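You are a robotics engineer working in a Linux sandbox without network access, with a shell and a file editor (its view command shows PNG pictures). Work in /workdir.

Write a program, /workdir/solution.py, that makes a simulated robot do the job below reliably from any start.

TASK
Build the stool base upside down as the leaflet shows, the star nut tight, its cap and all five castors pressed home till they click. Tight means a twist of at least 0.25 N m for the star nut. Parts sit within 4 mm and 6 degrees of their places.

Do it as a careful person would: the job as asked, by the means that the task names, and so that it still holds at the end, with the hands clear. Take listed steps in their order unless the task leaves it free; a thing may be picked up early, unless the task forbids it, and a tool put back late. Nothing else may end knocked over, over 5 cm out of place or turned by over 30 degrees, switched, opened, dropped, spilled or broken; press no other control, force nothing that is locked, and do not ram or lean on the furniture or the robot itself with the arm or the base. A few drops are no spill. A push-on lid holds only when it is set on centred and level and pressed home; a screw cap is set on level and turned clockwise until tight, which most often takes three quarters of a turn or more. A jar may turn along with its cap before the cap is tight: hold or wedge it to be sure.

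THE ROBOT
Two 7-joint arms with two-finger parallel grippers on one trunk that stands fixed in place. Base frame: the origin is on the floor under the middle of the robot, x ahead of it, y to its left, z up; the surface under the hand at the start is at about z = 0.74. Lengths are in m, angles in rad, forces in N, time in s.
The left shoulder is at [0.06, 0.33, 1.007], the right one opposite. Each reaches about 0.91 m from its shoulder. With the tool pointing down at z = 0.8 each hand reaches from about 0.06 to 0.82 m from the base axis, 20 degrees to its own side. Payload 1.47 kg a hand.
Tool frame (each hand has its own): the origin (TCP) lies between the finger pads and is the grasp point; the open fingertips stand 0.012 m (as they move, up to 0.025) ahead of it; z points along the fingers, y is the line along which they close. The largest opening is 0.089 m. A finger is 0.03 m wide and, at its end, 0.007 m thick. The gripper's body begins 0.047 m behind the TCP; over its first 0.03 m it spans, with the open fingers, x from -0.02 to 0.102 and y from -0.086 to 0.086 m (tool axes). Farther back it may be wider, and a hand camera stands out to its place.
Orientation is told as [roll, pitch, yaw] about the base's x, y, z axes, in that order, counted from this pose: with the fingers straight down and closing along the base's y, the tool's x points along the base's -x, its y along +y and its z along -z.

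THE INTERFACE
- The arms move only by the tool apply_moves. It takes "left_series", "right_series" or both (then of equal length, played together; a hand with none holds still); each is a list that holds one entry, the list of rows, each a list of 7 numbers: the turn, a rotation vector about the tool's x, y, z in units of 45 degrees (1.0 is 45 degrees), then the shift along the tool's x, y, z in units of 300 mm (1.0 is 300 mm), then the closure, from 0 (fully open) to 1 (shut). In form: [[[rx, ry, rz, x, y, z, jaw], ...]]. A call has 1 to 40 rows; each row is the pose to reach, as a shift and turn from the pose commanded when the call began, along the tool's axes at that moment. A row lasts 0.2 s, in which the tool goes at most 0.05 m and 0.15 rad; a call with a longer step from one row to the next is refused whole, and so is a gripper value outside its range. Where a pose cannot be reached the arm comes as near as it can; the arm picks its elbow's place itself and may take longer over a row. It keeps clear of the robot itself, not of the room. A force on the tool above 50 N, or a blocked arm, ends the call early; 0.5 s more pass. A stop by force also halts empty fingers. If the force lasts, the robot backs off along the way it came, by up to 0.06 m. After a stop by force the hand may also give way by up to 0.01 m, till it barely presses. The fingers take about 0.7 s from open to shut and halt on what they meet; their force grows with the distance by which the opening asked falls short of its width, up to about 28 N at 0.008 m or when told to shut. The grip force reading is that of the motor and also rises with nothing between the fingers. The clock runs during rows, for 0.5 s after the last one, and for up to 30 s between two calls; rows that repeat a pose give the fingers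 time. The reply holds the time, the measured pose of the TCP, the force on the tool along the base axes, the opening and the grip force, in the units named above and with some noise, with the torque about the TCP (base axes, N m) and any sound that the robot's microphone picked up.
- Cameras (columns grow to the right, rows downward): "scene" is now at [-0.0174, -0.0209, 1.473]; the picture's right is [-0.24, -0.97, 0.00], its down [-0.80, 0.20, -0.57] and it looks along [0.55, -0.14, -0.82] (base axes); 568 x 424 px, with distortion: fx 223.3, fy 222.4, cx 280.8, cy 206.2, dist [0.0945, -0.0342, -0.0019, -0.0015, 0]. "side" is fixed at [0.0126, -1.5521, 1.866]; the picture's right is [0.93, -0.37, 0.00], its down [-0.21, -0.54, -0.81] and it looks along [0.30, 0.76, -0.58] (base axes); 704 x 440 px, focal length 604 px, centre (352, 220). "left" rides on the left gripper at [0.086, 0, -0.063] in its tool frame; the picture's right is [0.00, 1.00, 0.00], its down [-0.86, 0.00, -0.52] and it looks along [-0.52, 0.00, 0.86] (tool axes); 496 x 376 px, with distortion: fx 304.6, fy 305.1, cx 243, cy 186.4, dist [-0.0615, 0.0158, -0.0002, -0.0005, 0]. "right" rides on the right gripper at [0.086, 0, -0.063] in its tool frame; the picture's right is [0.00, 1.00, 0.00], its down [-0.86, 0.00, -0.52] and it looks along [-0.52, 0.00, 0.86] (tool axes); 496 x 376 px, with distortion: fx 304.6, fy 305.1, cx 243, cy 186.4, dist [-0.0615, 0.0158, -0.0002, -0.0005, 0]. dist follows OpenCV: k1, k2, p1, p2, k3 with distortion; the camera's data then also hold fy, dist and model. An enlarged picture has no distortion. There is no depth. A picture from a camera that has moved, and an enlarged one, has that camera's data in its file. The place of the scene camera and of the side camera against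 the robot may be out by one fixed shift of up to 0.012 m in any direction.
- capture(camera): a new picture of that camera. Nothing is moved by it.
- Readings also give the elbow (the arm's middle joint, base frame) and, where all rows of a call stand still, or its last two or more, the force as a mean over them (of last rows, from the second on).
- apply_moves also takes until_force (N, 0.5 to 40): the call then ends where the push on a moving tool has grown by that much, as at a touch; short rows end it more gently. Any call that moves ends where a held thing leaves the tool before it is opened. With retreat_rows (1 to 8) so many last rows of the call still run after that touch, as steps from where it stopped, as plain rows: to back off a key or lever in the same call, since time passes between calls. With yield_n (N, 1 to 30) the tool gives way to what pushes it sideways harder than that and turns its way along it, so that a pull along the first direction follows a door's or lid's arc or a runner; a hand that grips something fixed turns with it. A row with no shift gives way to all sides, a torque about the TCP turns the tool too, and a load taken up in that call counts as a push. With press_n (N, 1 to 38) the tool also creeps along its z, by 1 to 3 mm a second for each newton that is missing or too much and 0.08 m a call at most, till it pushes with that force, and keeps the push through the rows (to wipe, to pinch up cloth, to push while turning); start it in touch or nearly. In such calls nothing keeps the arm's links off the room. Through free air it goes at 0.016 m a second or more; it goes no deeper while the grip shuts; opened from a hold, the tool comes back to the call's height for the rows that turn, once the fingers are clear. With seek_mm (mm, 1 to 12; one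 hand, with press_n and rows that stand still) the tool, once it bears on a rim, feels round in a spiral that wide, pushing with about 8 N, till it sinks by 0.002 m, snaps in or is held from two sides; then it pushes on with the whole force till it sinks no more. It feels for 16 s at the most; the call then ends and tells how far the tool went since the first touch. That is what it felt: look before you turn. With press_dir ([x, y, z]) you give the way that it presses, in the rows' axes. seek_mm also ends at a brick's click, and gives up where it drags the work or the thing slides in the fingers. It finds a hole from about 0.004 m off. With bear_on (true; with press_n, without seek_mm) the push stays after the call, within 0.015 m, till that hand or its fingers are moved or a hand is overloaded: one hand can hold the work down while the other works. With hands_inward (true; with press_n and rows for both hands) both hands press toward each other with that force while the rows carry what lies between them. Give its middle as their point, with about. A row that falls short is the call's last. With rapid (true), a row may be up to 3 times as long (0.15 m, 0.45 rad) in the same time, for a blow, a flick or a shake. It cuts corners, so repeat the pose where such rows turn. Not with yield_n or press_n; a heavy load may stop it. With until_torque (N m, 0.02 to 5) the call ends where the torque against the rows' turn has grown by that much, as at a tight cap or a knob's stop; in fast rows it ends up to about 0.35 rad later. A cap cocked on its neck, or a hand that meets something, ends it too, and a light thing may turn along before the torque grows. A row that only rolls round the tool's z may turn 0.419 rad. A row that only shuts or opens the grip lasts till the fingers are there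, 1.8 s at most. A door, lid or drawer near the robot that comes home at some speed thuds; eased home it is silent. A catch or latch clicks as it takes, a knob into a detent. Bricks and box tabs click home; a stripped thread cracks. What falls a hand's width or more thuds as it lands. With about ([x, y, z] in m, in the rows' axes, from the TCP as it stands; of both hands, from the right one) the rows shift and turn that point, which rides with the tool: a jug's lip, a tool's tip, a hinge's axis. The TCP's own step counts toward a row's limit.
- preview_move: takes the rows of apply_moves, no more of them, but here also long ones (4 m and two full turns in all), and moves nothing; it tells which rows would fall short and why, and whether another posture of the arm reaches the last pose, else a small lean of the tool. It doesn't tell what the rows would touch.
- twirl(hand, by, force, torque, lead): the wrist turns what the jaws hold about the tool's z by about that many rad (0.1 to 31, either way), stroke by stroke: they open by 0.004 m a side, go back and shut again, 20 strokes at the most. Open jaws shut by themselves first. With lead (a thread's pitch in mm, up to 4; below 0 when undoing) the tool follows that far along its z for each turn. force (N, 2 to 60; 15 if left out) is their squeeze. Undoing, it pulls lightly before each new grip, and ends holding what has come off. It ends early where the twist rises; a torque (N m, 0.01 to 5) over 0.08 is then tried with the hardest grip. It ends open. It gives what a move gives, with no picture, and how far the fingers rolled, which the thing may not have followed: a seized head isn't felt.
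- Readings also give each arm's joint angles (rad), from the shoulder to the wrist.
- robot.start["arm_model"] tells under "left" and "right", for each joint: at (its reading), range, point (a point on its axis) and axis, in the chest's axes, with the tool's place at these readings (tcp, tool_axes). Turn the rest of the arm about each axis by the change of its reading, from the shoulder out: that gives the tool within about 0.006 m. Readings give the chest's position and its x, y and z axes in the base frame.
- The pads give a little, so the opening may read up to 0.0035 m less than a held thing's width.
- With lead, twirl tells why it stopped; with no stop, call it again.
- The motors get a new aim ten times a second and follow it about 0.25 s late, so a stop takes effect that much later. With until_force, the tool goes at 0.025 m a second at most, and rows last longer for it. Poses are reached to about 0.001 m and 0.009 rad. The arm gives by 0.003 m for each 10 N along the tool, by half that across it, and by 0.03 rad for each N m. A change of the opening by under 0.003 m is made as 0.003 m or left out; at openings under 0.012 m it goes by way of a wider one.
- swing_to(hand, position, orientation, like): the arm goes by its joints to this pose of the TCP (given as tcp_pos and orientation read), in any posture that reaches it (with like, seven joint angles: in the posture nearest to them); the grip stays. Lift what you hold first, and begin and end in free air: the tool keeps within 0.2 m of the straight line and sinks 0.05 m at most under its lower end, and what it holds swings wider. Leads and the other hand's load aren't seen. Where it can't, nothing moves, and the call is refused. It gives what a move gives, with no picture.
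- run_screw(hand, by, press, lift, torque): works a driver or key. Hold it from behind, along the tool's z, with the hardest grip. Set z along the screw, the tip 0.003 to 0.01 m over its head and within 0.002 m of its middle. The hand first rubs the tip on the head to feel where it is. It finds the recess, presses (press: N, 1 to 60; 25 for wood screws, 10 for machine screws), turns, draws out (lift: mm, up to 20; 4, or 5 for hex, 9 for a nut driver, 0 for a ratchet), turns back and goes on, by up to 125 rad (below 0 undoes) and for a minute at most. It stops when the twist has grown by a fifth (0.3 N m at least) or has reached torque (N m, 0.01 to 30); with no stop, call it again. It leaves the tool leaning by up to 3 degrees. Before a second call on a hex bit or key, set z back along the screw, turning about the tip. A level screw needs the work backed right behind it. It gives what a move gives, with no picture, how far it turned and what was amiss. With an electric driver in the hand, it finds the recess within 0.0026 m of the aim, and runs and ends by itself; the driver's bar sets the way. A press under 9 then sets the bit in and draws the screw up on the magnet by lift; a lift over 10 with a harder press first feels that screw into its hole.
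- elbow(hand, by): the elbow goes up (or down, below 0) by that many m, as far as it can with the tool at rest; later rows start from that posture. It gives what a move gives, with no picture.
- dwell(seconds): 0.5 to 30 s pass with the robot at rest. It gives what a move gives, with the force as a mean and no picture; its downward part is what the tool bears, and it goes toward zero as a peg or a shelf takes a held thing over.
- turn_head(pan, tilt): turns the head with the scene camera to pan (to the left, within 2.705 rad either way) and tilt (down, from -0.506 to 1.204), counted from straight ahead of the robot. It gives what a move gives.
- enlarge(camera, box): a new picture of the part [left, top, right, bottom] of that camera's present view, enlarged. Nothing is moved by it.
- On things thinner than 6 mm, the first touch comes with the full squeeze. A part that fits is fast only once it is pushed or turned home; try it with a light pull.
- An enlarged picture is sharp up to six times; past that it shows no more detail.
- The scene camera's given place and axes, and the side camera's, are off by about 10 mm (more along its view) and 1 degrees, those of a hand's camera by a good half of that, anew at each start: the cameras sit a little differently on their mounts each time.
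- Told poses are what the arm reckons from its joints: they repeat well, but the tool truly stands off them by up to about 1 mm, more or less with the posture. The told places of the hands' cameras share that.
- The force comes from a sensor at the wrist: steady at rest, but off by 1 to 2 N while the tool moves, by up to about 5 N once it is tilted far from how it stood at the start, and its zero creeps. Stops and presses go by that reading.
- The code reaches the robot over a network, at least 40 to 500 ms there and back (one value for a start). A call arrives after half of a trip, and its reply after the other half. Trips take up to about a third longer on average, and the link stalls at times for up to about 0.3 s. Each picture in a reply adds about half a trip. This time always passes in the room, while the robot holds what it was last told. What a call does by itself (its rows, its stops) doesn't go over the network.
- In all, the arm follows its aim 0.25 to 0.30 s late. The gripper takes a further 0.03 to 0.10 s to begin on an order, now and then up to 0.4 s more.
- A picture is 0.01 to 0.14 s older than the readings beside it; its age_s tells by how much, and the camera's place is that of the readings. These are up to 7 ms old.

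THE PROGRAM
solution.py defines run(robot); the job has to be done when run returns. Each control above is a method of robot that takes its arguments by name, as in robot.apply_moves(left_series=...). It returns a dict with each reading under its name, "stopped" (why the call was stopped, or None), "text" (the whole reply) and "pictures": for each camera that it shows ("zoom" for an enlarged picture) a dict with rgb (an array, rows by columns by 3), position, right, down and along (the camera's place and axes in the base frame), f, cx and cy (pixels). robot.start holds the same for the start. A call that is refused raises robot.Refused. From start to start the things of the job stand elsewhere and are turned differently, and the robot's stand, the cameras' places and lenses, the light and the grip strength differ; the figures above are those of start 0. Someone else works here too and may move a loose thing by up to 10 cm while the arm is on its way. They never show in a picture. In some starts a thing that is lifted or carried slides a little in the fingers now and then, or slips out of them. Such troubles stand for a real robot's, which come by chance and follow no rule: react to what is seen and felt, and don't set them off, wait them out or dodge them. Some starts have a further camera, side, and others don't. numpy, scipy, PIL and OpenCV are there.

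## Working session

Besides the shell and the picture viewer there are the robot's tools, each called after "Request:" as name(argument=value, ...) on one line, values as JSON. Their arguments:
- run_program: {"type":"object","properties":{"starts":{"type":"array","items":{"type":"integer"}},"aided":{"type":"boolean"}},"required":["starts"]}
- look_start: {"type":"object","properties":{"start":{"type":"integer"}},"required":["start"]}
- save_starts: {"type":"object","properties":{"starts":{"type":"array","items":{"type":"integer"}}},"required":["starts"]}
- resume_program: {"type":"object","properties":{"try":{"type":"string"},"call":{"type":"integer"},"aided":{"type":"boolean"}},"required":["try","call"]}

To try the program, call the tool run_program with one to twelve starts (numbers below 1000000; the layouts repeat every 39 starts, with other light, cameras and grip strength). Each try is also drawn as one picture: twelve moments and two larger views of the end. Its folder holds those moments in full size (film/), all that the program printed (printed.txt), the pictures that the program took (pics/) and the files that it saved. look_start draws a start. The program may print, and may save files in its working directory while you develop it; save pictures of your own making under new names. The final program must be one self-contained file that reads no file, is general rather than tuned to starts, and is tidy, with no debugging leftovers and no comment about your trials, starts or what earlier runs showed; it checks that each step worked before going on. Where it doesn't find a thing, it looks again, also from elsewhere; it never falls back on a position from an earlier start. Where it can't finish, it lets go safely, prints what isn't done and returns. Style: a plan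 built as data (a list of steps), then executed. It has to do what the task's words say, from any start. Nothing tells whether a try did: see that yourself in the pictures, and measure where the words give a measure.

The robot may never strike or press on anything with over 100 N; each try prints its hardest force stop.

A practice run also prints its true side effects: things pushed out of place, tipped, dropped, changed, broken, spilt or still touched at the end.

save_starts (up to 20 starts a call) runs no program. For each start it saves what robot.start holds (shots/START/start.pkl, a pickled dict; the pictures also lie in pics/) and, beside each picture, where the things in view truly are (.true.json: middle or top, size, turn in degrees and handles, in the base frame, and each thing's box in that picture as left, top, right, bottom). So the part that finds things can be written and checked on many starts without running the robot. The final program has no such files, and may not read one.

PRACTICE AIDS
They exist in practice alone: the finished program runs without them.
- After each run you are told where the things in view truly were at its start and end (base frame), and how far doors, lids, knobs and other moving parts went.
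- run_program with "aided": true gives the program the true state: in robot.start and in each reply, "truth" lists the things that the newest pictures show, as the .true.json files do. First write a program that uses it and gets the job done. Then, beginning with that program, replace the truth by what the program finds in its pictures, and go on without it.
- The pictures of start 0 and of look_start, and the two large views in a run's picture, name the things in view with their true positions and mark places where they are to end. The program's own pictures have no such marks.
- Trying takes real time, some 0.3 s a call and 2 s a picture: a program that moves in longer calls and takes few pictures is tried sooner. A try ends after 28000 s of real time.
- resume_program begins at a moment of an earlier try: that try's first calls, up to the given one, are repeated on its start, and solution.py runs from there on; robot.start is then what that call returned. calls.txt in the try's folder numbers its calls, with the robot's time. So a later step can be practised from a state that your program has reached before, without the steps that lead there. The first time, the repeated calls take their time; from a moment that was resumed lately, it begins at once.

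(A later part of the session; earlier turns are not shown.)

```bash
cd /workdir/dev; cat src/35_bench.py src/40_arms.py
```

```text
# ---------------------------------------------------------------------------------------------- bench

CELL = 2 * MM
GRID_ORIGIN = np.array([0.10, -0.90])
GRID = GRID_ORIGIN + CELL * np.stack(np.mgrid[:520, :830], -1)
UPRIGHT, UPSIDE_DOWN = np.eye(4), turn(X, np.pi)
LEG_YAWS = np.add.outer([0, 180], [-4, -2, 0, 2, 4]).ravel() * DEG
PEG_SEAT = 18.3 * MM        # how high the washer lies on its peg
ON_SIDE, ON_OTHER_SIDE = turn(X, 90 * DEG), turn(X, -90 * DEG)


@dataclass(eq=False)
class Kind:
    """A sort of thing: how it looks from above, and the ways it can rest on a level top."""
    name: str
    shape: Shape
    count: int
    colour: str
    patch: tuple            # length and width of its colour patch, in mm; one number for a disc
    patch_height: float
    rests: tuple = (UPRIGHT,)
    period: float = 360     # it looks the same after this turn about its z, in degrees (0: after any)
    tilts: tuple = (0,)     # it is let go at one of these angles about its x, best first, and falls into a rest
    loose: bool = True      # one of the job's parts, which the hands may move

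    @property
    def middle(self):
        """The middle of its bulk: on the axis of a round thing, between the wheels of a castor."""
        return self.shape.middle * ((0, 0, 0) if self.name == "castor" else (1, 1, 1) if self.period == 360 else Z)

    def resting(self, rest, x, y, level, yaw=0.0):
        """The pose in one of its rests, with its middle over x, y."""
        pose = turn(Z, yaw) @ rest
        middle = carry(pose, self.middle)
        return grounded(self.shape, shift(x - middle[0], y - middle[1]) @ pose, level)

    def yaws(self, rest, step):
        period = self.period if abs(rest[2, 2]) > 0.99 else 360
        return np.arange(0, max(period, 1), step) * DEG

    def any_way(self, pose):
        """Turns that cover the ways in which a thing may lean on something; a leg keeps the heading of this pose."""
        if self.name == "leg":
            return [turn(Z, heading(pose[:3, 0]) + yaw) @ turn(Y, pitch * DEG) @ turn(X, roll * DEG)
                    for yaw in LEG_YAWS[::2] for pitch in range(-24, 25, 8) for roll in range(0, 360, 20)]
        heights = np.linspace(1, -1, 130)
        around = np.sqrt(1 - heights ** 2) * np.exp(2.4j * np.arange(len(heights)))
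        return [swing(Z, up) @ turn(Z, yaw) for up in np.column_stack([around.real, around.imag, heights])
                for yaw in self.yaws(UPRIGHT, 18)]


KINDS = {kind.name: kind for kind in [
    Kind("leaflet", LEAFLET, 1, "grey", (80, 420), 0.0, loose=False),
    Kind("hub", HUB, 1, "grey", (112,), 0.038, period=72),
    Kind("plate", PLATE, 1, "grey", (106,), 0.005, (UPRIGHT, UPSIDE_DOWN), period=0),
    Kind("leg", LEG, 5, "dark", (172, 24), 0.026, (UPRIGHT, ON_SIDE, ON_OTHER_SIDE, UPSIDE_DOWN), tilts=(0, 31, 90, 121)),
    Kind("castor", CASTOR, 5, "grey", (48,), 0.040, (ON_SIDE, ON_OTHER_SIDE), tilts=(90,)),
    Kind("nut", NUT, 1, "red", (38,), 0.014, (UPRIGHT, UPSIDE_DOWN), period=72),
    Kind("washer", WASHER, 1, "yellow", (28,), 0.020, period=0),
    Kind("cap", CAP, 1, "yellow", (16,), 0.012, (UPRIGHT, UPSIDE_DOWN, ON_SIDE), period=0, tilts=(0, 25, 90)),
    Kind("block", BLOCK, 1, "wood", (210, 160), 0.028, loose=False),
    Kind("peg board", PEG_BOARD, 1, "wood", (190, 56), 0.008, loose=False)]}


@dataclass(eq=False)
class Thing:
    kind: Kind
    pose: np.ndarray
    score: float = np.inf       # how well it matched the pictures of the whole bench
    sure: bool = False          # its pose is known well enough to take hold of it
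    place: np.ndarray = None    # its pose in the hub's frame, once it is fitted
    clicked: bool = False       # it was heard to click, or has had the firmest push
    home: bool = False          # it is all the way down, tight or clicked

    @property
    def name(self):
        return self.kind.name

    @property
    def free(self):
        return self.kind.loose and self.place is None

    @property
    def lies_well(self):
        """Whether it lies in the rest from which it is fitted: a castor on its side, all else upright."""
        up = self.pose[2, :3]
        return (abs(up[1]) if self.name == "castor" else up[2]) > np.cos(6 * DEG)

    @property
    def body(self):
        return self.kind.shape, self.pose

    @property
    def middle(self):
        return carry(self.pose, self.kind.middle)


def cells(points):
    """Grid indices of points."""
    index = np.round((np.asarray(points)[..., :2] - GRID_ORIGIN) / CELL).astype(int)
    return np.clip(index[..., 0], 0, GRID.shape[0] - 1), np.clip(index[..., 1], 0, GRID.shape[1] - 1)


def footprint(bodies, grow=0.0):
    mask = np.zeros(GRID.shape[:2], np.uint8)
    for shape, pose in bodies:
        for solid in shape.solids:
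            cv2.fillConvexPoly(mask, cv2.convexHull(np.column_stack(cells(carry(pose, solid))[::-1])), 1)
    return grown(mask, round(grow / CELL)) > 0


def room_in(mask):
    """How far each cell lies from the nearest one outside the mask."""
    return cv2.distanceTransform(mask.astype(np.uint8), cv2.DIST_L2, 5) * CELL


def relief(bodies, level):
    """The height of the top of the bodies over each cell of the grid."""
    heights = np.full(GRID.shape[:2], level, np.float32)
    for shape, pose in bodies:
        under = footprint([(shape, pose)])
        origins = carry(inv(pose), np.insert(GRID[under], 2, 2.0, 1))
        heights[under] = np.maximum(heights[under], 2.0 - shape.entry(origins, -pose[2:3, :3], -0.5 * MM))
    return heights


def evidence(views, colour, height, hidden_by=(), finger_margin=6):
    """For each cell, the share of the views that show this colour at its height; steep views count most."""
    votes, weights = np.zeros((2, *GRID.shape[:2]), np.float32)
    for view in views:
        pixels = view.project(np.dstack([GRID, np.broadcast_to(height, votes.shape)]))
        clear = ~(view.covered([view.fingers], finger_margin) | view.covered(hidden_by, 3 * MM * view.focal / 0.4))
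        slant = length(GRID - view.pose[:2, 3]) / (view.pose[2, 3] - height)
        weight = sampled(clear.astype(np.float32), pixels) / (1 + slant ** 2) ** 3
        votes += weight * sampled(view.colours[colour].astype(np.float32), pixels)
        weights += weight
    return votes / (weights + 0.003)


def patch_kernel(patch, yaw):
    """Weights that answer with 1 to a patch of this size and heading that stands free."""
    half = np.array(patch) / 2
    span = int((length(half) + 12) * MM / CELL)
    offsets = np.stack(np.mgrid[-span:span + 1, -span:span + 1], -1) * CELL / MM @ turn(Z, yaw)[:2, :2]
    outside = length(offsets) - half[0] if len(patch) == 1 else (np.abs(offsets) - half).max(-1)
    inner, ring = outside <= 0, (outside > 3) & (outside < 11)
    return (inner / inner.sum() - 0.7 * ring / ring.sum()).astype(np.float32)


def patches(votes, patch, count, allowed):
    """The places (x, y, heading, score) where the votes form such a patch, best first."""
    yaws = np.arange(0, 180, 3 if len(patch) == 2 else 180) * DEG
    scores, headings = np.full(votes.shape, -1, np.float32), np.zeros(votes.shape)
    for yaw in yaws:
        score = cv2.filter2D(votes, -1, patch_kernel(patch, yaw), borderType=cv2.BORDER_CONSTANT)
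        headings[score > scores] = yaw
        scores = np.maximum(scores, score)
    scores[~allowed] = -1
    found = []
    while len(found) < count and scores.max() > 0.3:
        best = np.unravel_index(scores.argmax(), scores.shape)
        found.append((*GRID[best], headings[best], scores[best]))
        offsets = np.abs((GRID - GRID[best]) @ turn(Z, headings[best])[:2, :2]) / MM
        scores[(offsets[..., 0] < 0.85 * patch[0]) & (offsets[..., 1] < patch[-1])] = -1
    return found


def learn_bench_hue(views, level):
    """The commonest hue in front of the robot."""
    pixels = np.stack(np.meshgrid(np.arange(0, views[0].size[0], 4), np.arange(0, views[0].size[1] * 2 // 3, 4)), -1)
    hues = []
    for view in views:
        ahead = (np.abs(view.on_plane(pixels, level)[..., :2] - [0.56, -0.08]) < [0.18, 0.45]).all(-1)
        hues.append(view.hue()[0][pixels[..., 1], pixels[..., 0]][ahead])
    hues = np.vstack(hues)
    hue = np.median(hues, 0)
    for radius in (0.1, 0.06, 0.04, 0.04):
        hue = hues[length(hues - hue) < radius].mean(0)
    return hue


def facing(views, point, count=3):
    """Those of the views that show a point best."""
    def slant(view):
        pixel = view.project(point)
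        column, row = np.clip(pixel, 0, view.size - 1).astype(int)
        hidden = not view.shows(pixel, 12) or view.covered([view.fingers], 20)[row, column]
        return length(unit(point - view.pose[:3, 3])[:2]) + 0.5 * (not view.shows(pixel, 45)) + 10 * hidden

    ranked = sorted(views, key=slant)
    return ranked[:1] + [view for view in ranked[1:count] if slant(view) < 10]


class Bench:
    """The bench top and what is on it."""

    def __init__(self, level):
        self.level = level
        self.top = np.ones(GRID.shape[:2], bool)
        self.things = []
        self.bad_grips = []     # tool poses in which taking hold of something failed

    def all(self, name):
        return [thing for thing in self.things if thing.name == name]

    def fitted(self, name):
        return [thing for thing in self.assembly() if thing.name == name]

    @property
    def hub(self):
        if not self.all("hub"):
            raise Trouble("the hub was not found")
        return self.all("hub")[0]

    def assembly(self):
        """The hub and what is fitted to it."""
        return [thing for thing in self.things if thing.place is not None]

    def move_assembly(self, pose):
        for thing in self.assembly():
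            thing.pose = pose @ thing.place

    def bodies(self, *but):
        return [thing.body for thing in self.things if thing not in but]

    def find_top(self, views, finger_margin):
        bare = evidence(views, "bench", self.level, finger_margin=finger_margin) > 0.4
        bare = cv2.morphologyEx(bare.astype(np.uint8), cv2.MORPH_OPEN, np.ones((5, 5), np.uint8))
        _, labels, stats, _ = cv2.connectedComponentsWithStats(bare)
        largest = np.argwhere(labels == 1 + stats[1:, cv2.CC_STAT_AREA].argmax())[:, ::-1].astype(np.int32)
        corners = cv2.boxPoints(cv2.minAreaRect(largest)).round().astype(np.int32)
        self.top = cv2.fillConvexPoly(np.zeros_like(bare), corners, 1) > 0

    def find_leaflet(self, views, finger_margin):
        """The leaflet's foot is a long straight border with bare bench before it and none behind."""
        covered = 1 - evidence(views, "bench", self.level, finger_margin=finger_margin)
        span = int(0.24 / CELL)
        offsets = np.stack(np.mgrid[-span:span + 1, -span:span + 1], -1) * CELL
        best = (0.0, None)
        for yaw in np.arange(-30, 31, 1.5) * DEG:
            depth, side = (offsets @ turn(Z, yaw)[:2, :2]).transpose(2, 0, 1)
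            foot = (depth > 0) & (depth < 0.03) & (np.abs(side) < 0.21)
            before = (depth > -0.02) & (depth < 0.02) & (np.abs(side) < 0.23) & ~foot
            scores = cv2.filter2D(covered, -1, (foot / foot.sum() - before / before.sum()).astype(np.float32))
            scores[~self.inside(0.05)] = 0
            if scores.max() > best[0]:
                x, y = GRID[np.unravel_index(scores.argmax(), scores.shape)]
                best = scores.max(), shift(x, y, self.level) @ turn(Z, yaw)
        return [Thing(KINDS["leaflet"], best[1])] if best[0] > 0.5 else []

    def supports(self, x, y, *but):
        """The levels on which a thing at x, y may rest: the bench, and whatever else lies there."""
        near = [thing.body for thing in self.things if thing not in but and thing.name != "leaflet"
                and length(thing.middle[:2] - [x, y]) < thing.kind.shape.radius + 0.012]
        heights = relief(near, self.level)[length(GRID - [x, y]) < 0.012]
        top = np.percentile(heights, 70)
        return [self.level] + [top] * int(top > self.level + 2 * MM)

    def guesses(self, kind, x, y, *but, yaws=None):
        """Poses for a thing seen at x, y: in each of its rests, on each support."""
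        levels = self.supports(x, y, *but) + [self.level + PEG_SEAT] * (kind.name == "washer")
        return [kind.resting(rest, x, y, level, yaw) for rest in kind.rests for level in levels
                for yaw in (kind.yaws(rest, 8) if yaws is None else yaws)]

    def find(self, kind, views, mirages=(), calibrated=True):
        """Adds the things of a kind that the views show, as many as are missing, but none at these mirages."""
        missing, margin = kind.count - len(self.all(kind.name)), 8 if calibrated else 25
        if missing < 1:
            return
        if kind.name == "leaflet":
            self.things += self.find_leaflet(views, margin)
            return
        known = [thing for thing in self.things if thing.kind.colour != "wood" or kind.colour == "wood"]
        bright = kind.colour in ("red", "yellow")
        heights = relief([thing.body for thing in self.assembly() if bright], self.level) + kind.patch_height
        hidden_by = [thing.body for thing in known if not bright or thing.kind.colour == kind.colour]
        votes = evidence(views, kind.colour, heights, hidden_by, margin)
        allowed = self.inside(0.004) & ~footprint([thing.body for thing in mirages if thing.kind is kind])
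        found = []
        for x, y, yaw, score in patches(votes, kind.patch, missing + 2 * kind.loose, allowed):
            if not kind.loose:
                found.append(Thing(kind, kind.resting(UPRIGHT, x, y, self.level, yaw), score))
                continue
            yaws = yaw + LEG_YAWS if kind.name == "leg" else None
            near = facing(views, np.array([x, y, heights[cells([x, y])]]), 3 if calibrated else 1)
            pose, agreement = locate(alone(kind.shape), self.guesses(kind, x, y, yaws=yaws), near,
                                     0.012 if calibrated else 0.04, RESTING if calibrated else LEVEL,
                                     [thing.body for thing in known])
            score += agreement * (3 if kind.name == "hub" else 1) - 0.25
            plain = kind.name == "leg" and tilt_of(pose) < 1 * DEG and agreement > 0.55 and score > 1.0
            found.append(Thing(kind, pose, score, sure=plain))
            debug("found", kind.name, found[-1].middle.round(4), round(score, 2), round(agreement, 2), round(tilt_of(pose) / DEG))
        for thing in sorted(found, key=lambda thing: -thing.score):
            rivals = [other for other in self.all(kind.name) if length(other.middle - thing.middle) < 0.03]
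            if thing.score > 0.4 and not rivals and len(self.all(kind.name)) < kind.count:
                self.things.append(thing)

    def inside(self, margin):
        """The cells that lie this far inside the edge of the bench top."""
        return room_in(self.top) > margin


def calibrate(views, poses, level):
    """The mount error of a camera, and the hub's true pose, from the poses in which its views show the hub."""
    marks = np.array([[0, 0, 38], [50, 0, 38], [-50, 0, 38], [0, 50, 38], [0, -50, 38]]) * MM
    seen = [carry(inv(view.pose) @ pose, marks) for view, pose in zip(views, poses)]

    def unpack(values):
        return nudged(np.eye(4), values[:6]), shift(*values[6:9]) @ turn(Z, values[9])

    def misses(values):
        error, hub = unpack(values)
        rows = []
        for view, points in zip(views, seen):
            miss = carry(inv(view.told @ error) @ hub, marks) - points
            distance, ray = length(points[0]), unit(points[0])
            rows.append((miss - 0.7 * np.outer(miss @ ray, ray)).ravel() / (0.15 * MM + 0.001 * distance))
        return np.concatenate(rows + [values[:3] / 0.012, values[3:6] / (1.2 * DEG), [(values[8] - level) / 0.004]])

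    start = np.concatenate([np.zeros(6), poses[-1][:3, 3], [heading(poses[-1][:3, 0])]])
    values = least_squares(misses, start, loss="soft_l1", x_scale=0.01).x
    worst = np.sqrt((misses(values)[:-7].reshape(len(views), -1) ** 2).mean(1))
    return *unpack(values), worst


# ----------------------------------------------------------------------------------------------- arms

FINGERS_DOWN = turn(Y, np.pi)
EASY_POSTURE = np.array([0.5, 0.3, -0.15, 1.5, 0.0, 1.2, 0.0])
POSTURE_WEIGHT = np.array([0.0, 0.0, 1.0, 0.0, 0.25, 0.0, 0.0])


class Chain:
    """The joints of one arm; works on many postures at once."""

    def __init__(self, start, hand):
        model = start["arm_model"][hand]
        chest = frame(start["chest position"], *np.array(start["chest axes"]))
        self.zero = np.array(model["at"])
        self.low, self.high = np.array(model["range"]).T
        self.points = carry(chest, model["point"])
        self.axes = unit(np.array(model["axis"]) @ chest[:3, :3].T)
        self.tool = chest @ frame(model["tcp"], *np.array(model["tool_axes"]))
        self.tool[:3, :3] = Rotation.from_matrix(self.tool[:3, :3]).as_matrix()

    def forward(self, joints):
        """Tool poses, and a point and the direction of each joint's axis."""
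        poses = np.tile(np.eye(4), (len(joints), 1, 1))
        points, axes = [], []
        for point, axis, angles in zip(self.points, self.axes, (joints - self.zero).T):
            points.append(poses[:, :3, :3] @ point + poses[:, :3, 3])
            axes.append(poses[:, :3, :3] @ axis)
            link = np.tile(np.eye(4), (len(joints), 1, 1))
            link[:, :3, :3] = Rotation.from_rotvec(angles[:, None] * axis).as_matrix()
            link[:, :3, 3] = point - link[:, :3, :3] @ point
            poses = poses @ link
        return poses @ self.tool, np.stack(points, 1), np.stack(axes, 1)

    def links(self, joints):
        """Points along the forearm and the wrist in each posture."""
        _, points, _ = self.forward(joints)
        shares = np.linspace(0, 1, 5)[:, None]
        return np.concatenate([points[:, None, a] * (1 - shares) + points[:, None, b] * shares
                               for a, b in ((3, 5), (5, 6))], 1)

    def off_other_shoulder(self, joints):
        return length(self.links(joints) - self.points[0] * [1, -1, 1]).min(1)

    def descend(self, goals, joints, rounds, margin):
        """Damped least squares from the given postures; tells which of them arrive."""
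        for k in range(rounds + 1):
            poses, points, axes = self.forward(joints)
            error = np.hstack([goals[:, :3, 3] - poses[:, :3, 3],
                               0.25 * rotvec(goals[:, :3, :3] @ poses[:, :3, :3].transpose(0, 2, 1))])
            if k == rounds:
                return joints, length(error) < 1.5 * MM
            jacobian = np.concatenate([np.cross(axes, poses[:, None, :3, 3] - points), 0.25 * axes], 2)
            if 2 * k > rounds:      # joints that have run into their stops are left there
                jacobian *= (np.minimum(joints - self.low, self.high - joints) > margin + 1e-6)[..., None]
            ease = 0.3 * POSTURE_WEIGHT * (EASY_POSTURE - joints) * (k < rounds - 5)
            error -= np.einsum("nji,nj->ni", jacobian, ease)
            square = jacobian.transpose(0, 2, 1) @ jacobian + 4e-4 * np.eye(6)
            step = ease + (jacobian @ np.linalg.solve(square, error[..., None]))[..., 0]
            step *= np.minimum(1, 0.6 / (np.abs(step).max(1, keepdims=True) + 1e-9))
            joints = np.clip(joints + step, self.low + margin, self.high - margin)

    def solve(self, goals):
        """The easiest posture for each goal, and its strain (infinite where it is out of reach)."""
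        goals = np.asarray(goals)
        seeds = np.tile(EASY_POSTURE, (3 * len(goals), 1))
        seeds[:, 6] = np.tile([-2.1, 0.0, 2.1], len(goals))
        joints, arrived = self.descend(np.repeat(goals, 3, 0), seeds, 24, 0.12)
        strain = np.where(arrived, self.strain(joints), np.inf).reshape(-1, 3)
        best = np.arange(len(goals)), strain.argmin(1)
        return joints.reshape(-1, 3, 7)[best], strain[best]

    def strain(self, joints):
        """Grows near the joints' stops, with the arm stretched, twisted or crossed, the wrist bent back or at the trunk."""
        room = np.minimum(joints - self.low, self.high - joints)
        cramped = (np.clip(1 - room / 0.5, 0, 1) ** 2).sum(1)
        stretched = np.clip(1 - (joints[:, 3] - 0.4) / 0.6, 0, 2) ** 2
        twisted = (POSTURE_WEIGHT * (joints - EASY_POSTURE) ** 2).sum(1)
        hugged = np.clip((0.36 - length(self.forward(joints)[1][:, 5, :2])) / 0.1, 0, 2) ** 2
        bent_back = np.clip((0.3 - joints[:, 5]) / 0.5, 0, 1)
        crossed = np.clip((0.29 - self.off_other_shoulder(joints)) / 0.06, 0, 2) ** 2
        return cramped + 2 * stretched + 0.3 * twisted + 3 * hugged + bent_back + 2 * crossed
```

```bash
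cd /workdir/dev; cat src/45_hands.py
```

```text
WIDEST = 0.0889
CRUISE = 0.105      # a hand crosses the bench at least this high over it
FEELING_HEIGHT = 0.06       # under this height over its goal, a hand goes down by feel
LOW_CRUISE = (0.06, 0.08)       # or this high with a load, if the way is plainly free: what slips then falls less far


@lru_cache(maxsize=None)
def hand_points(gap_mm):
    """Points on the fingers at this opening, and on the rest of the hand, in the tool's frame."""
    solids = finger_solids(gap_mm * MM)
    fingers = Shape(solids[:2] + solids[3:5]).skin(3.5 * MM)
    return fingers, np.vstack([Shape([solids[2], solids[5]]).skin(8 * MM), Shape(HAND_SOLIDS).skin(14 * MM)])


@lru_cache(maxsize=None)
def skin_of(shape):
    return shape.skin(5 * MM)


def tool_at(position, yaw, lean=0.0):
    """A tool pose with the camera on the side of yaw; lean tips the fingers from straight down toward that side."""
    return shift(*position) @ turn(Z, yaw + np.pi) @ FINGERS_DOWN @ turn(Y, lean)


def camera_on(point, distance, yaw, lean):
    """The tool pose that aims its camera at a point."""
    tool = tool_at([0, 0, 0], yaw, lean)
    camera = tool @ CAMERA_MOUNT
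    return shift(*np.asarray(point) - distance * camera[:3, 2] - camera[:3, 3]) @ tool


def shunning(tools, failures, radius):
    """The cost of trying tool poses much like some that have failed; after three failures they are given up."""
    counts = np.zeros(len(tools))
    for failure in failures:
        alike = np.abs((tools[:, :3, 1:3] * failure[:3, 1:3]).sum(1)).min(1) > 0.85
        counts += alike & (length(tools[:, :3, 3] - failure[:3, 3]) < radius)
    return np.where(counts < 3, 3 * counts, np.inf)


class Terrain:
    """Heights over the bench, as they are and spread sideways, for telling what a hand would meet."""
    SPREADS = (0, 2, 4, 6, 10, 24, 64)

    def __init__(self, bench, *but, extra=()):
        self.bad_grips, self.level = bench.bad_grips, bench.level
        heights = relief([*bench.bodies(*but), *extra], bench.level)
        for leaflet in bench.all("leaflet"):
            heights[GRID[..., 0] > carry(leaflet.pose, LEAFLET.corners)[:, 0].max()] = 2.0
        self.maps = {spread: grown(heights, spread * MM / CELL) if spread < 20 else
                     cv2.dilate(heights, np.ones((spread + 1,) * 2, np.uint8)) for spread in self.SPREADS}

    def headroom(self, poses, points, spreads):
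        """For each spread and pose, how high the lowest of the points is over the terrain."""
        poses = np.asarray(poses, np.float32)
        moved = points.astype(np.float32) @ poses[:, :3, :3].transpose(0, 2, 1) + poses[:, None, :3, 3]
        index = cells(moved)
        return np.array([(moved[..., 2] - self.maps[spread][index]).min(1) for spread in spreads])

    def crowding(self, poses, gaps):
        """A cost for the hand in each pose, with its fingers at all these openings; infinite where it collides."""
        fingers, rest = (np.vstack(points) for points in zip(*(hand_points(round(gap / MM)) for gap in gaps)))
        tight = self.headroom(poses, fingers, (2, 4, 6, 10)) < 0.7 * MM
        near = self.headroom(poses, rest, (4, 10, 24))
        cost = np.array([2.0, 0.6, 0.25]) @ tight[1:] + 0.8 * (near[1] < 8 * MM) + 0.2 * (near[2] < 12 * MM)
        return np.where(tight[0] | (near[0] < 4 * MM), np.inf, cost)

    def arm_clear(self, chain, joints):
        """Whether forearm and wrist stay off the terrain and off the other shoulder in each posture."""
        links = chain.links(joints)
        return (links[..., 2] - 0.06 > self.maps[64][cells(links)]).all(1) & (chain.off_other_shoulder(joints) > 0.22)


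class Arm:
    """One arm with its gripper and camera."""

    def __init__(self, robot, name, readings):
        self.robot, self.name, self.readings = robot, name, readings
        self.side = 1 if name == "left" else -1
        self.chain, self.lens = Chain(robot.start, name), Lens()
        self.pose = self.told_pose()
        self.note_mount(robot.start["pictures"][name])
        self.jaw = 0.0
        self.sounds = ""
        self.load, self.hold = None, None       # the thing in the fingers, and its pose in the tool's frame
        self.source = None                      # where the load was taken from
        self.bad_goals = []                     # tool poses to which the arm found no way
        self.rest = tool_at([0.28, 0.56 * self.side, 1.06], 0.3 * self.side, 20 * DEG)

    def read(self, key):
        return np.array(self.readings[f"{self.name}_{key}"])

    @property
    def gap(self):
        return float(self.read("finger_gap"))

    def inward(self, pose):
        """The level direction from a pose toward the shoulder."""
        return unit((self.chain.points[0] - pose[:3, 3]) * [1, 1, 0])

    def told_pose(self):
        pose = shift(*self.read("tcp_pos"))
        pose[:3, :3] = Rotation.from_euler("xyz", self.read("orientation")).as_matrix()
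        return pose @ FINGERS_DOWN

    def note_mount(self, picture):
        self.lens.offsets.append(difference(self.told_pose() @ CAMERA_MOUNT, camera_pose(picture)))

    def ask(self, control, **arguments):
        try:
            reply = getattr(self.robot, control)(**arguments)
        except self.robot.Refused as refusal:
            raise Refusal(f"the robot refused {control}: {refusal}") from refusal
        self.sounds += str(reply.get("heard") or "")
        return reply

    def now_at(self, pose):
        self.pose = pose
        if self.load:
            self.load.pose = pose @ self.hold

    def call(self, control, goal=None, **arguments):
        """Runs a control that moves.  The pose asked for is kept as the tool's pose if the tool got there."""
        gap, reply = self.gap, self.ask(control, **arguments)
        self.readings.update(reply)
        told = self.told_pose()
        miss = np.ones(6) if goal is None or reply["stopped"] else difference(goal, told)
        self.now_at(goal if length(miss[:3]) < 1.3 * MM and length(miss[3:]) < 0.015 else told)
        debug_call(self, control, arguments, reply)
        if self.load and self.jaw == 1 and (self.gap < 0.75 * gap or "left the tool" in str(reply["stopped"])):
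            name, self.load = self.load.name, None
            raise Trouble(f"the {name} slipped out of the fingers")
        return reply

    def move(self, goal, stride=0.04, settle=1, **options):
        """A straight move, at so many metres a row."""
        step = difference(self.pose, goal)
        count = int(np.clip(np.ceil(max(length(step[:3]) / stride, length(step[3:]) / 0.12)), 1, 40 - settle))
        scale = np.concatenate([step[3:] / (45 * DEG), step[:3] / 0.3])
        rows = [[*(scale * min(k / count, 1)).tolist(), self.jaw] for k in range(1, count + settle + 1)]
        return self.call("apply_moves", goal, **{f"{self.name}_series": [rows]}, **options)

    def glide(self, goal, stride=0.04, settle=1):
        """A straight move through free air."""
        for _ in range(2):
            stopped = self.move(goal, stride, settle)["stopped"]
            if stopped:
                break
            if apart(self.pose, goal) < 4 * MM:
                return
        raise Trouble(f"the {self.name} hand did not get where it was sent ({stopped or 'out of reach'})")

    def set_gap(self, gap):
        self.jaw = float(np.clip(1 - gap / WIDEST, 0, 1))
        return self.move(self.pose)

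    def open_wide(self):
        if self.gap < WIDEST - 4 * MM:
            self.set_gap(WIDEST)

    def press(self, force, rows, inward=0.25):
        """Pushes down with this force; the arm gives about its shoulder, so the push is aimed a little inward."""
        way = unit(inward * self.inward(self.pose) - Z)
        self.move(self.pose, settle=rows, press_n=force, press_dir=(way @ self.pose[:3, :3]).tolist())

    def seek(self):
        """Feels round for a way down."""
        self.move(self.pose, settle=4, press_n=12, press_dir=(-self.pose[2, :3]).tolist(), seek_mm=4)

    @property
    def clicked(self):
        return "click" in self.sounds or "snap" in self.sounds

    def look(self, point=None, radius=0.0):
        """A picture, enlarged about a point so that it still shows a radius round it."""
        start = self.robot.start["pictures"][self.name]
        size = np.array(start["rgb"].shape[1::-1], float)
        corner, extent = np.zeros(2), size
        if point is not None:
            local = carry(inv(self.pose @ self.lens.mount @ self.lens.error), point)
            depth = max(local[2], 0.03)
            extent = size * np.clip(2 * start["f"] * radius / depth / size[1], 0.25, 1)
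            corner = np.clip([start["cx"], start["cy"]] + start["f"] * local[:2] / depth - extent / 2, 0, size - extent)
        reply = self.ask("enlarge", camera=self.name, box=np.concatenate([corner, corner + extent]).round().tolist())
        self.note_mount(reply["pictures"]["zoom"])
        view = View(reply["pictures"]["zoom"], self.lens, self.gap)
        debug_look(self, view, reply)
        self.now_at(view.tool)
        return view

    def bulk(self):
        """Points on the hand and its load, in the tool's frame."""
        points = list(hand_points(round(self.gap / MM / 4) * 4))
        return np.vstack(points + ([carry(self.hold, skin_of(self.load.kind.shape))] if self.load else []))

    def reach(self, goals, terrain, rise=0.0):
        """The posture and the strain for each goal, which the hand is to leave again by this rise."""
        goals = np.asarray(goals)
        joints, strain = self.chain.solve(goals)
        strain[~terrain.arm_clear(self.chain, joints)] = np.inf
        if rise:
            exits = goals.copy()
            exits[:, :3, 3] += rise * way_out(goals)
            above, arrived = self.chain.descend(exits, joints, 10, 0.08)
            strain = np.where(arrived, np.maximum(strain, self.chain.strain(above)), np.inf)
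        return joints, strain + shunning(goals, self.bad_goals, 0.08)

    def swing(self, goal, joints, splits=4):
        """Goes to a goal by the joints; a swing that the robot refuses is made in halves."""
        angles = Rotation.from_matrix((goal @ FINGERS_DOWN)[:3, :3]).as_euler("xyz")
        try:
            reply = self.call("swing_to", hand=self.name, position=goal[:3, 3].tolist(),
                              orientation=angles.tolist(), like=joints.tolist())
        except Refusal:
            debug("refused", splits, self.read("joint angles"), joints)
            if not splits:
                raise
            half = (self.read("joint angles") + joints) / 2
            self.swing(self.chain.forward(half[None])[0][0], half, splits - 1)
            return self.swing(goal, joints, splits - 1)
        if reply["stopped"] or apart(self.pose, goal) > 6 * MM:
            raise Trouble(f"the {self.name} arm did not swing through ({reply['stopped']})")

    def unwind(self):
        """Rolls the wrist away from the end of its range."""
        angle = self.read("joint angles")[6]
        excess = angle - np.clip(angle, self.chain.low[6] + 0.6, self.chain.high[6] - 0.6)
        if excess:
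            self.move(self.pose @ turn(Z, -excess * self.chain.axes[6] @ self.chain.tool[:3, 2]))

    def risen(self, pose, posture, height):
        """The pose and posture over a pose that put hand and load this high, drawn in if the arm is stretched."""
        rise = max(0.0, height - carry(pose, self.bulk())[:, 2].min())
        poses = np.array([shift(*rise * (Z + share * self.inward(pose))) @ pose for share in (0, 0.4, 0.8)])
        postures, arrived = self.chain.descend(poses, np.tile(posture, (3, 1)), 10, 0.0)
        return (poses[arrived.argmax()], postures[arrived.argmax()]) if arrived.any() else None

    def way_to(self, goal, posture, terrain, detour, height, clearance):
        """Stops (pose, posture) on a way that crosses at this height; none if it does not keep off the terrain.

        Where no clearance is given, the way may be as narrow as its ends are.
        """
        stops = [self.risen(self.pose, self.read("joint angles"), terrain.level + height),
                 *((pose, self.chain.solve([pose])[0][0]) for pose in detour),
                 self.risen(goal, posture, terrain.level + height)]
        if not all(stops):
            return []
        way = np.vstack([np.linspace(a, b, 30) for (_, a), (_, b) in zip(stops[:-1], stops[1:])])
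        room = terrain.headroom(self.chain.forward(way)[0], self.bulk(), (24,))[0]
        needed = clearance or min(0.012, room[0] - 0.002, room[-1] - 0.002)
        return stops if room.min() > needed and terrain.arm_clear(self.chain, way[2:-2]).all() else []

    def travel(self, goal, terrain):
        """Up, across by the joints and down to a goal."""
        postures, strain = self.chain.solve([goal])
        if np.isinf(strain[0]):
            lower = self.chain.solve([backed(goal, -FEELING_HEIGHT)])[0]
            postures, arrived = self.chain.descend(goal[None], lower, 12, 0.05)
            if not arrived[0]:
                raise Trouble(f"the {self.name} hand cannot reach its goal")
        detours = [[]] + [[tool_at([0.42, y * self.side, 1.08], yaw)] for y in (0.3, 0.1) for yaw in (0.0, 1.6, -1.6)]
        ways = [([], height, 0.018) for height in LOW_CRUISE if self.load]
        ways += [([], CRUISE + extra, 0.028) for extra in (0.0, 0.02, 0.04)]
        ways += [(detour, CRUISE + extra, None) for detour in detours for extra in (0.0, 0.04, 0.09)]
        for way in ways:
            stops = self.way_to(goal, postures[0], terrain, *way)
            if not stops:
                continue
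            debug("carry" if self.load else "way", way[1], len(way[0]), way[2])
            if apart(stops[0][0], self.pose) > 2 * MM:
                self.glide(stops[0][0], 0.03, 0)
            try:
                for stop in stops[1:]:
                    self.swing(*stop)
            except Refusal:
                continue
            if apart(goal, self.pose) > 3 * MM:
                self.glide(goal, 0.03)
            return
        raise Trouble(f"no free way for the {self.name} hand")
```

```bash
cd /workdir/dev; cat src/60_seeing.py
```

```text
# --------------------------------------------------------------------------------------------- seeing

SURVEY = {"left": [(0.42, 0.12), (0.70, 0.12), (0.70, 0.40), (0.42, 0.40)],
          "right": [(0.42, -0.48), (0.70, -0.48), (0.70, -0.18), (0.42, -0.18)]}
SURVEY_VARIANTS = [(0, 0, 0), (0.03, -0.04, 8 * DEG), (-0.05, 0.04, -8 * DEG)]
STRAIGHT_DOWN = 31 * DEG        # the lean at which a hand's camera looks straight down
IN_FINGERS = np.array([1.2 * MM, 1.2 * MM, 1.2 * MM, 1 * DEG, 4 * DEG, 3 * DEG])
SHIFTED = np.array([5 * MM, 5 * MM, 0.3 * MM, 0.05 * DEG, 0.05 * DEG, 3 * DEG])
SIDEWAYS = np.array([0.003 * MM, 3 * MM, 2 * MM, 0.02 * DEG, 0.02 * DEG, 0.02 * DEG])


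class Lookout:
    """The two arms, and what their cameras have shown of the bench."""

    def __init__(self, robot):
        self.readings = dict(robot.start)
        self.arms = [Arm(robot, name, self.readings) for name in HANDS]
        self.bench = Bench(0.74)
        self.calibrated = False
        self.surveys = 0
        self.mirages = []       # things that a closer look did not find; the next survey passes them over

    def terrain(self, *but, extra=()):
        return Terrain(self.bench, *but, *[arm.load for arm in self.arms], extra=extra)

    def other(self, arm):
        return self.arms[arm is self.arms[0]]

    def nearest_arm(self, thing):
        return min(self.arms, key=lambda arm: length(arm.chain.points[0] - thing.middle))

    def park(self, arm):
        if apart(arm.pose, arm.rest) > 0.02:
            arm.travel(arm.rest, self.terrain())

    def travel(self, arm, goal):
        self.park(self.other(arm))
        load = arm.load
        try:
            arm.travel(goal, self.terrain())
        except Trouble:
            if arm.load is load:
                arm.bad_goals.append(goal)
            raise

    def viewpoints(self, arm, point, distance, *but):
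        """Tool poses from which the camera sees a point freely, the directions of sight, and their costs."""
        terrain = self.terrain(*but)
        poses = np.array([camera_on(point, distance, yaw * DEG, lean * DEG)
                          for yaw in range(0, 360, 30) for lean in (45, 31, 15, 0, -15)])
        sights = (poses @ CAMERA_MOUNT)[:, :3, 2]
        joints, costs = arm.reach(poses, terrain, 0.03)
        costs += self.terrain().crowding(shift(z=-0.015) @ poses, [WIDEST]) + 0.8 * length(sights[:, :2])
        rays = point - sights[:, None] * np.linspace(0.015, distance, 30)[:, None]
        costs += 2.0 * (rays[..., 2] < terrain.maps[6][cells(rays)]).any(1)
        return poses, sights, costs + 0.12 * length(joints - arm.read("joint angles"))

    def close_views(self, arm, point, radius, count, *but):
        """Close pictures of a point and a radius round it, from different sides; none if it is out of reach."""
        arm.open_wide()
        poses, sights, costs = self.viewpoints(arm, point, 0.17 + 0.5 * radius, *but)
        if np.isinf(costs.min()):
            poses, sights, costs = self.viewpoints(arm, point, 0.30, *but)
        views = []
        while len(views) < count and np.isfinite(costs.min()):
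            best = costs.argmin()
            self.travel(arm, poses[best])
            views.append(arm.look(point, radius + 0.02))
            costs = costs + 6 * np.clip(0.65 - length(sights - sights[best]), 0, 1)
        return views

    def two_views(self, thing, arm=None):
        return self.close_views(arm or self.nearest_arm(thing), thing.middle, thing.kind.shape.radius, 2, thing)

    def photograph_bench(self):
        """Pictures of the whole bench, each time from other places."""
        views = []
        ahead, aside, lean = SURVEY_VARIANTS[self.surveys % len(SURVEY_VARIANTS)]
        self.surveys += 1
        for arm in self.arms:
            self.park(self.other(arm))
            arm.open_wide()
            for x, y in SURVEY[arm.name]:
                self.travel(arm, camera_on([x + ahead, y + aside, self.bench.level], 0.42, 0.0, STRAIGHT_DOWN + lean))
                views.append(arm.look())
            if arm.lens.bench_hue is None:
                arm.lens.bench_hue = learn_bench_hue(views[-4:], self.bench.level)
        return views

    def calibrate_camera(self, arm, survey):
        """Sees the hub from all sides, and works out from that how the camera sits on the hand."""
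        hub = self.bench.hub
        poses, _, costs = self.viewpoints(arm, hub.middle, 0.21, hub)
        offsets = (poses @ CAMERA_MOUNT)[:, :3, :3].reshape(len(poses), -1)
        views = [view for view in survey if view.lens is arm.lens and view.shows(view.project(hub.middle), 40)]
        novelty = np.full(len(poses), 2.5)
        for _ in range(5):
            best = np.argmin(np.where(costs < 3.5, costs, np.inf) * 0.3 - novelty)
            novelty = np.minimum(novelty, length(offsets - offsets[best]) + length(poses[:, :3, 2] - poses[best, :3, 2]))
            self.travel(arm, poses[best])
            views.append(arm.look(hub.middle, 0.095))
        guesses = [lifted(hub.pose, z * MM) @ turn(Z, yaw * DEG) for z in (-14, -7, 0, 7, 14) for yaw in (-3, 0, 3)]
        fits = [(view, *locate(alone(HUB), guesses, [view], 0.04, LEVEL, keep=2)) for view in views]
        for view, pose, agreement in fits:
            debug_fit("cal", [view], [(HUB, pose)])
        good = [(view, pose) for view, pose, agreement in fits if agreement > 0.45]
        if len(good) < 4:
            raise Trouble("the hub was not seen well enough to calibrate on")
        error, pose, misses = calibrate(*zip(*good), self.bench.level)
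        debug("calibration", arm.name, (difference(np.eye(4), error) * 1000).round(1), pose[:3, 3], misses.round(1), np.round([f[2] for f in fits], 2))
        if np.sort(misses)[-2] > 4.0:
            raise Trouble("the views of the hub disagree")
        arm.lens.error, hub.pose = error, pose
        return pose[2, 3]

    def get_bearings(self):
        """Surveys the bench and calibrates both cameras."""
        bench = self.bench
        views = self.photograph_bench()
        bench.things = []
        bench.find_top(views, 25)
        for name in ("leaflet", "hub"):
            bench.find(KINDS[name], views, calibrated=False)
        bench.level = np.mean([self.calibrate_camera(arm, views) for arm in self.arms[::-1]])
        bench.hub.pose[2, 3], bench.hub.sure = bench.level, True
        bench.find_top(views, 8)
        self.calibrated = True
        self.take_stock(views, [bench.hub])

    def take_stock(self, views, known):
        """Finds all but the known things, and looks closer at what matches poorly."""
        bench = self.bench
        bench.things, mirages, self.mirages = known, self.mirages, []
        for _ in range(3):
            for kind in KINDS.values():
                bench.find(kind, views, mirages)
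            doubtful = [thing for thing in bench.things if thing.free and not thing.sure and thing.score < 0.75]
            unreal = [thing for thing in doubtful if not self.examine(thing)]
            if not unreal:
                return
            mirages += unreal
            bench.things = [thing for thing in bench.things if thing not in unreal]

    def find_base(self, views):
        """Finds the hub with all that is fitted to it, which may have been moved."""
        bench = self.bench
        members = [(thing.kind.shape, thing.place) for thing in bench.assembly()]
        near = facing(views, bench.hub.middle)
        pose, agreement = fit(members, bench.hub.pose, near, RESTING)
        guesses = [bench.hub.pose @ turn(Z, yaw * DEG) for yaw in range(-60, 61, 2)]
        moved, better = locate(members, guesses, near, 0.11, RESTING)
        debug("resurvey", (difference(bench.hub.pose, pose) * 1000).round(1), agreement, (difference(bench.hub.pose, moved) * 1000).round(1), better)
        if max(agreement, better) < 0.3:
            raise Trouble("the base was not found again")
        pose = moved if better > agreement + 0.03 else pose
        if length(difference(bench.hub.pose, pose) * [1, 1, 0, 0, 0, 0.12]) > 2.5 * MM:
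            bench.move_assembly(pose)

    def examine(self, thing, arm=None):
        """Looks closely at a loose thing and finds how it lies; tells whether it is there."""
        kind, bench = thing.kind, self.bench
        views = self.two_views(thing, arm)
        if not views:
            return False
        members, others = alone(kind.shape), bench.bodies(thing)
        x, y = thing.middle[:2]
        yaws = heading(thing.pose[:3, 0]) + LEG_YAWS if kind.name == "leg" else None
        pose, agreement = locate(members, bench.guesses(kind, x, y, thing, yaws=yaws), views, 0.015, RESTING, others)
        debug("examine", kind.name, carry(pose, kind.middle), round(tilt_of(pose) / DEG), agreement)
        leaning = [fit(members, start, views, LOOSE, others) for start in (pose, thing.pose)]
        if agreement < 0.62:
            guesses = [kind.resting(way, x, y, level) for way in kind.any_way(pose) for level in bench.supports(x, y, thing)]
            leaning += [locate(members, guesses, order, 0.022, LOOSE, others, 8) for order in (views, views[::-1])]
        free, better = best_of(leaning, members, views, others)
        rise = np.abs(carry(free, kind.shape.corners) - carry(pose, kind.shape.corners))[:, 2].max()
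        debug("   leaning", carry(free, kind.middle), round(tilt_of(free) / DEG), better, rise)
        if better > agreement + 0.05 and rise > 2.5 * MM:
            pose, agreement = free, better
        debug_fit("exam", views, [(kind.shape, pose)], others)
        if agreement > 0.45:
            thing.pose, thing.sure = pose, True
        return agreement > 0.45

    def make_sure(self, thing, arm=None):
        if not thing.sure and not self.examine(thing, arm):
            self.mirages.append(thing)
            raise Trouble(f"the {thing.name} is not where it was seen")

    def see_core(self, view):
        """Corrects the pose of the base by its hub, plate and washer; the plate hides how the hub is turned."""
        bench = self.bench
        core = [thing for thing in bench.assembly() if thing.name in ("hub", "plate", "washer")]
        members, others = [(thing.kind.shape, thing.place) for thing in core], bench.bodies(*core)
        if len(visible_edges(view, [thing.body for thing in core], others)[0]) < 16:       # the load hides them
            return
        freedom = SHIFTED * [1, 1, 1, 1, 1, 0.002 if bench.fitted("plate") else 1]
        pose, agreement = fit(members, bench.hub.pose, [view], freedom, others)
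        debug("core", (difference(bench.hub.pose, pose) * 1000).round(2), agreement)
        debug_fit("base", [view], [(s, pose @ p) for s, p in members], others)
        if agreement < 0.4:
            raise Trouble("the base is not where it was seen")
        bench.move_assembly(pose)

    def see_leg(self, leg, views, side_on=False):
        """Corrects the place of a fitted leg, which has some play in its slot; side on, a picture shows no depth."""
        members, others = alone(LEG), self.bench.bodies(leg)
        axes = turn(Z, heading(carry(leg.pose, SOCKET) - views[0].pose[:3, 3]))[:3, :3]
        fits = [fit(members, leg.pose, views, SIDEWAYS if side_on else SHIFTED, others, axes=axes)]
        if not side_on:
            guesses = [leg.pose @ turn(Z, yaw * DEG) for yaw in range(-6, 7)]
            fits.append(locate(members, guesses, views, 0.016, SHIFTED, others, 3))
        pose, agreement = best_of(fits, members, views, others)
        debug("leg", (difference(leg.pose, pose) * 1000).round(2), np.array([f[1] for f in fits]))
        debug_fit("leg", views, [(LEG, pose)], others)
        if agreement < 0.35:
            raise Trouble("a leg is not where it was fitted")
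        leg.pose, leg.place = pose, inv(self.bench.hub.pose) @ pose

    def see_socket(self, place, view, side_on):
        """The place of a castor, as corrected by a picture of its socket."""
        root = carry(self.bench.hub.pose @ place, STEM_ROOT)
        leg = min(self.bench.all("leg"), key=lambda leg: length(carry(leg.pose, SOCKET) - root))
        self.see_leg(leg, [view], side_on)
        return shift(*carry(leg.place, SOCKET) - carry(place, STEM_ROOT)) @ place

    def see_seat(self, thing, place, views):
        """Looks for a part on its way into a place; if it is there, it counts as fitted as it stands."""
        kind, bench = thing.kind, self.bench
        mouth = shift(*MOUTH[kind.name])
        members, others = [(kind.shape, inv(mouth))], bench.bodies(thing)
        seat = bench.hub.pose @ place @ mouth
        guesses = [lifted(seat, height) @ turn(Z, yaw) for height in np.arange(0, ENTRY[kind.name], 2.5 * MM)
                   for yaw in ((-2 * DEG, 0, 2 * DEG) if kind.name == "leg" else kind.yaws(UPRIGHT, 9))]
        play = (2.5 if kind.name == "castor" else 1.0 if kind.name == "leg" or len(views) > 1 else 0.2) * MM
        freedom = np.array([play, play, 8 * MM, *np.multiply([1, 4, 15] if kind.name == "leg" else [0.1, 0.1, 15], DEG)])
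        axes, stray = seat[:3, :3], 0.013 if kind.name in PUSH_FITS else 1.3 * MM + play     # a push may shift the base
        starts = [seat, *slide(members, guesses, views[0], stray, others)[:4]] if views else [seat]
        pose, agreement = best_of([fit(members, start, views, freedom, others, axes=axes) for start in starts],
                                  members, views, others)
        off = pose[:3, 3] - seat[:3, 3]
        debug("seat", kind.name, (off * 1000).round(2), tilt_of(pose) / DEG, agreement)
        debug_fit("seat", views, [(kind.shape, pose @ inv(mouth))], others)
        if agreement < 0.42 or length(off[:2]) > stray + 3 * MM or not -3 * MM - play < off[2] < ENTRY[kind.name] - 1 * MM:
            return False
        thing.pose = pose @ inv(mouth)
        thing.place = inv(bench.hub.pose) @ thing.pose
        return True

    def see_load(self, arm, view):
        """Corrects the pose of the load in the fingers, where the picture shows it clearly otherwise."""
        thing, others = arm.load, self.bench.bodies(arm.load)
        members, axes = alone(thing.kind.shape), view.tool[:3, :3]
        size = min(1.0, thing.kind.shape.radius / 0.05) ** 2        # a small thing shows little of its tilt
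        freedom = IN_FINGERS * [1, 1, 1, size, size, size]
        kept = fit(members, thing.pose, [view], freedom / 1000, others, (0.7,))[1]
        fits = [(thing.pose, kept + 0.02), fit(members, thing.pose, [view], freedom, others, axes=axes)]
        if max(agreement for _, agreement in fits) < 0.62:
            rolls = (-24, -17, -10, 10, 17, 24) if thing.name == "leg" else ()
            slips = [Y * angle for angle in range(-42, 43, 6)] + [X * angle for angle in rolls]
            turned = [turned_at(thing.pose, turn(axes @ slip, DEG), carry(view.tool, 0.01 * Z)) for slip in slips]
            guesses = [shift(*depth * MM * view.pose[:3, 2]) @ pose for depth in range(-9, 34, 3) for pose in turned]
            for slid in slide(members, guesses, view, 0.016, others, level=False)[:10]:
                pose, agreement = fit(members, slid, [view], freedom, others, axes=axes)
                fits.append((pose, agreement - 0.08))
        pose, agreement = max(fits, key=lambda item: item[1])
        debug("load", (difference(view.tool, pose @ inv(arm.hold)) * 1000).round(2), agreement, kept)
        debug_fit("load", [view], [(thing.kind.shape, pose)], others)
        if agreement < 0.38:
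            raise Trouble(f"the {thing.name} is not in the fingers as it was taken")
        thing.pose, arm.hold = pose, inv(view.tool) @ pose
```

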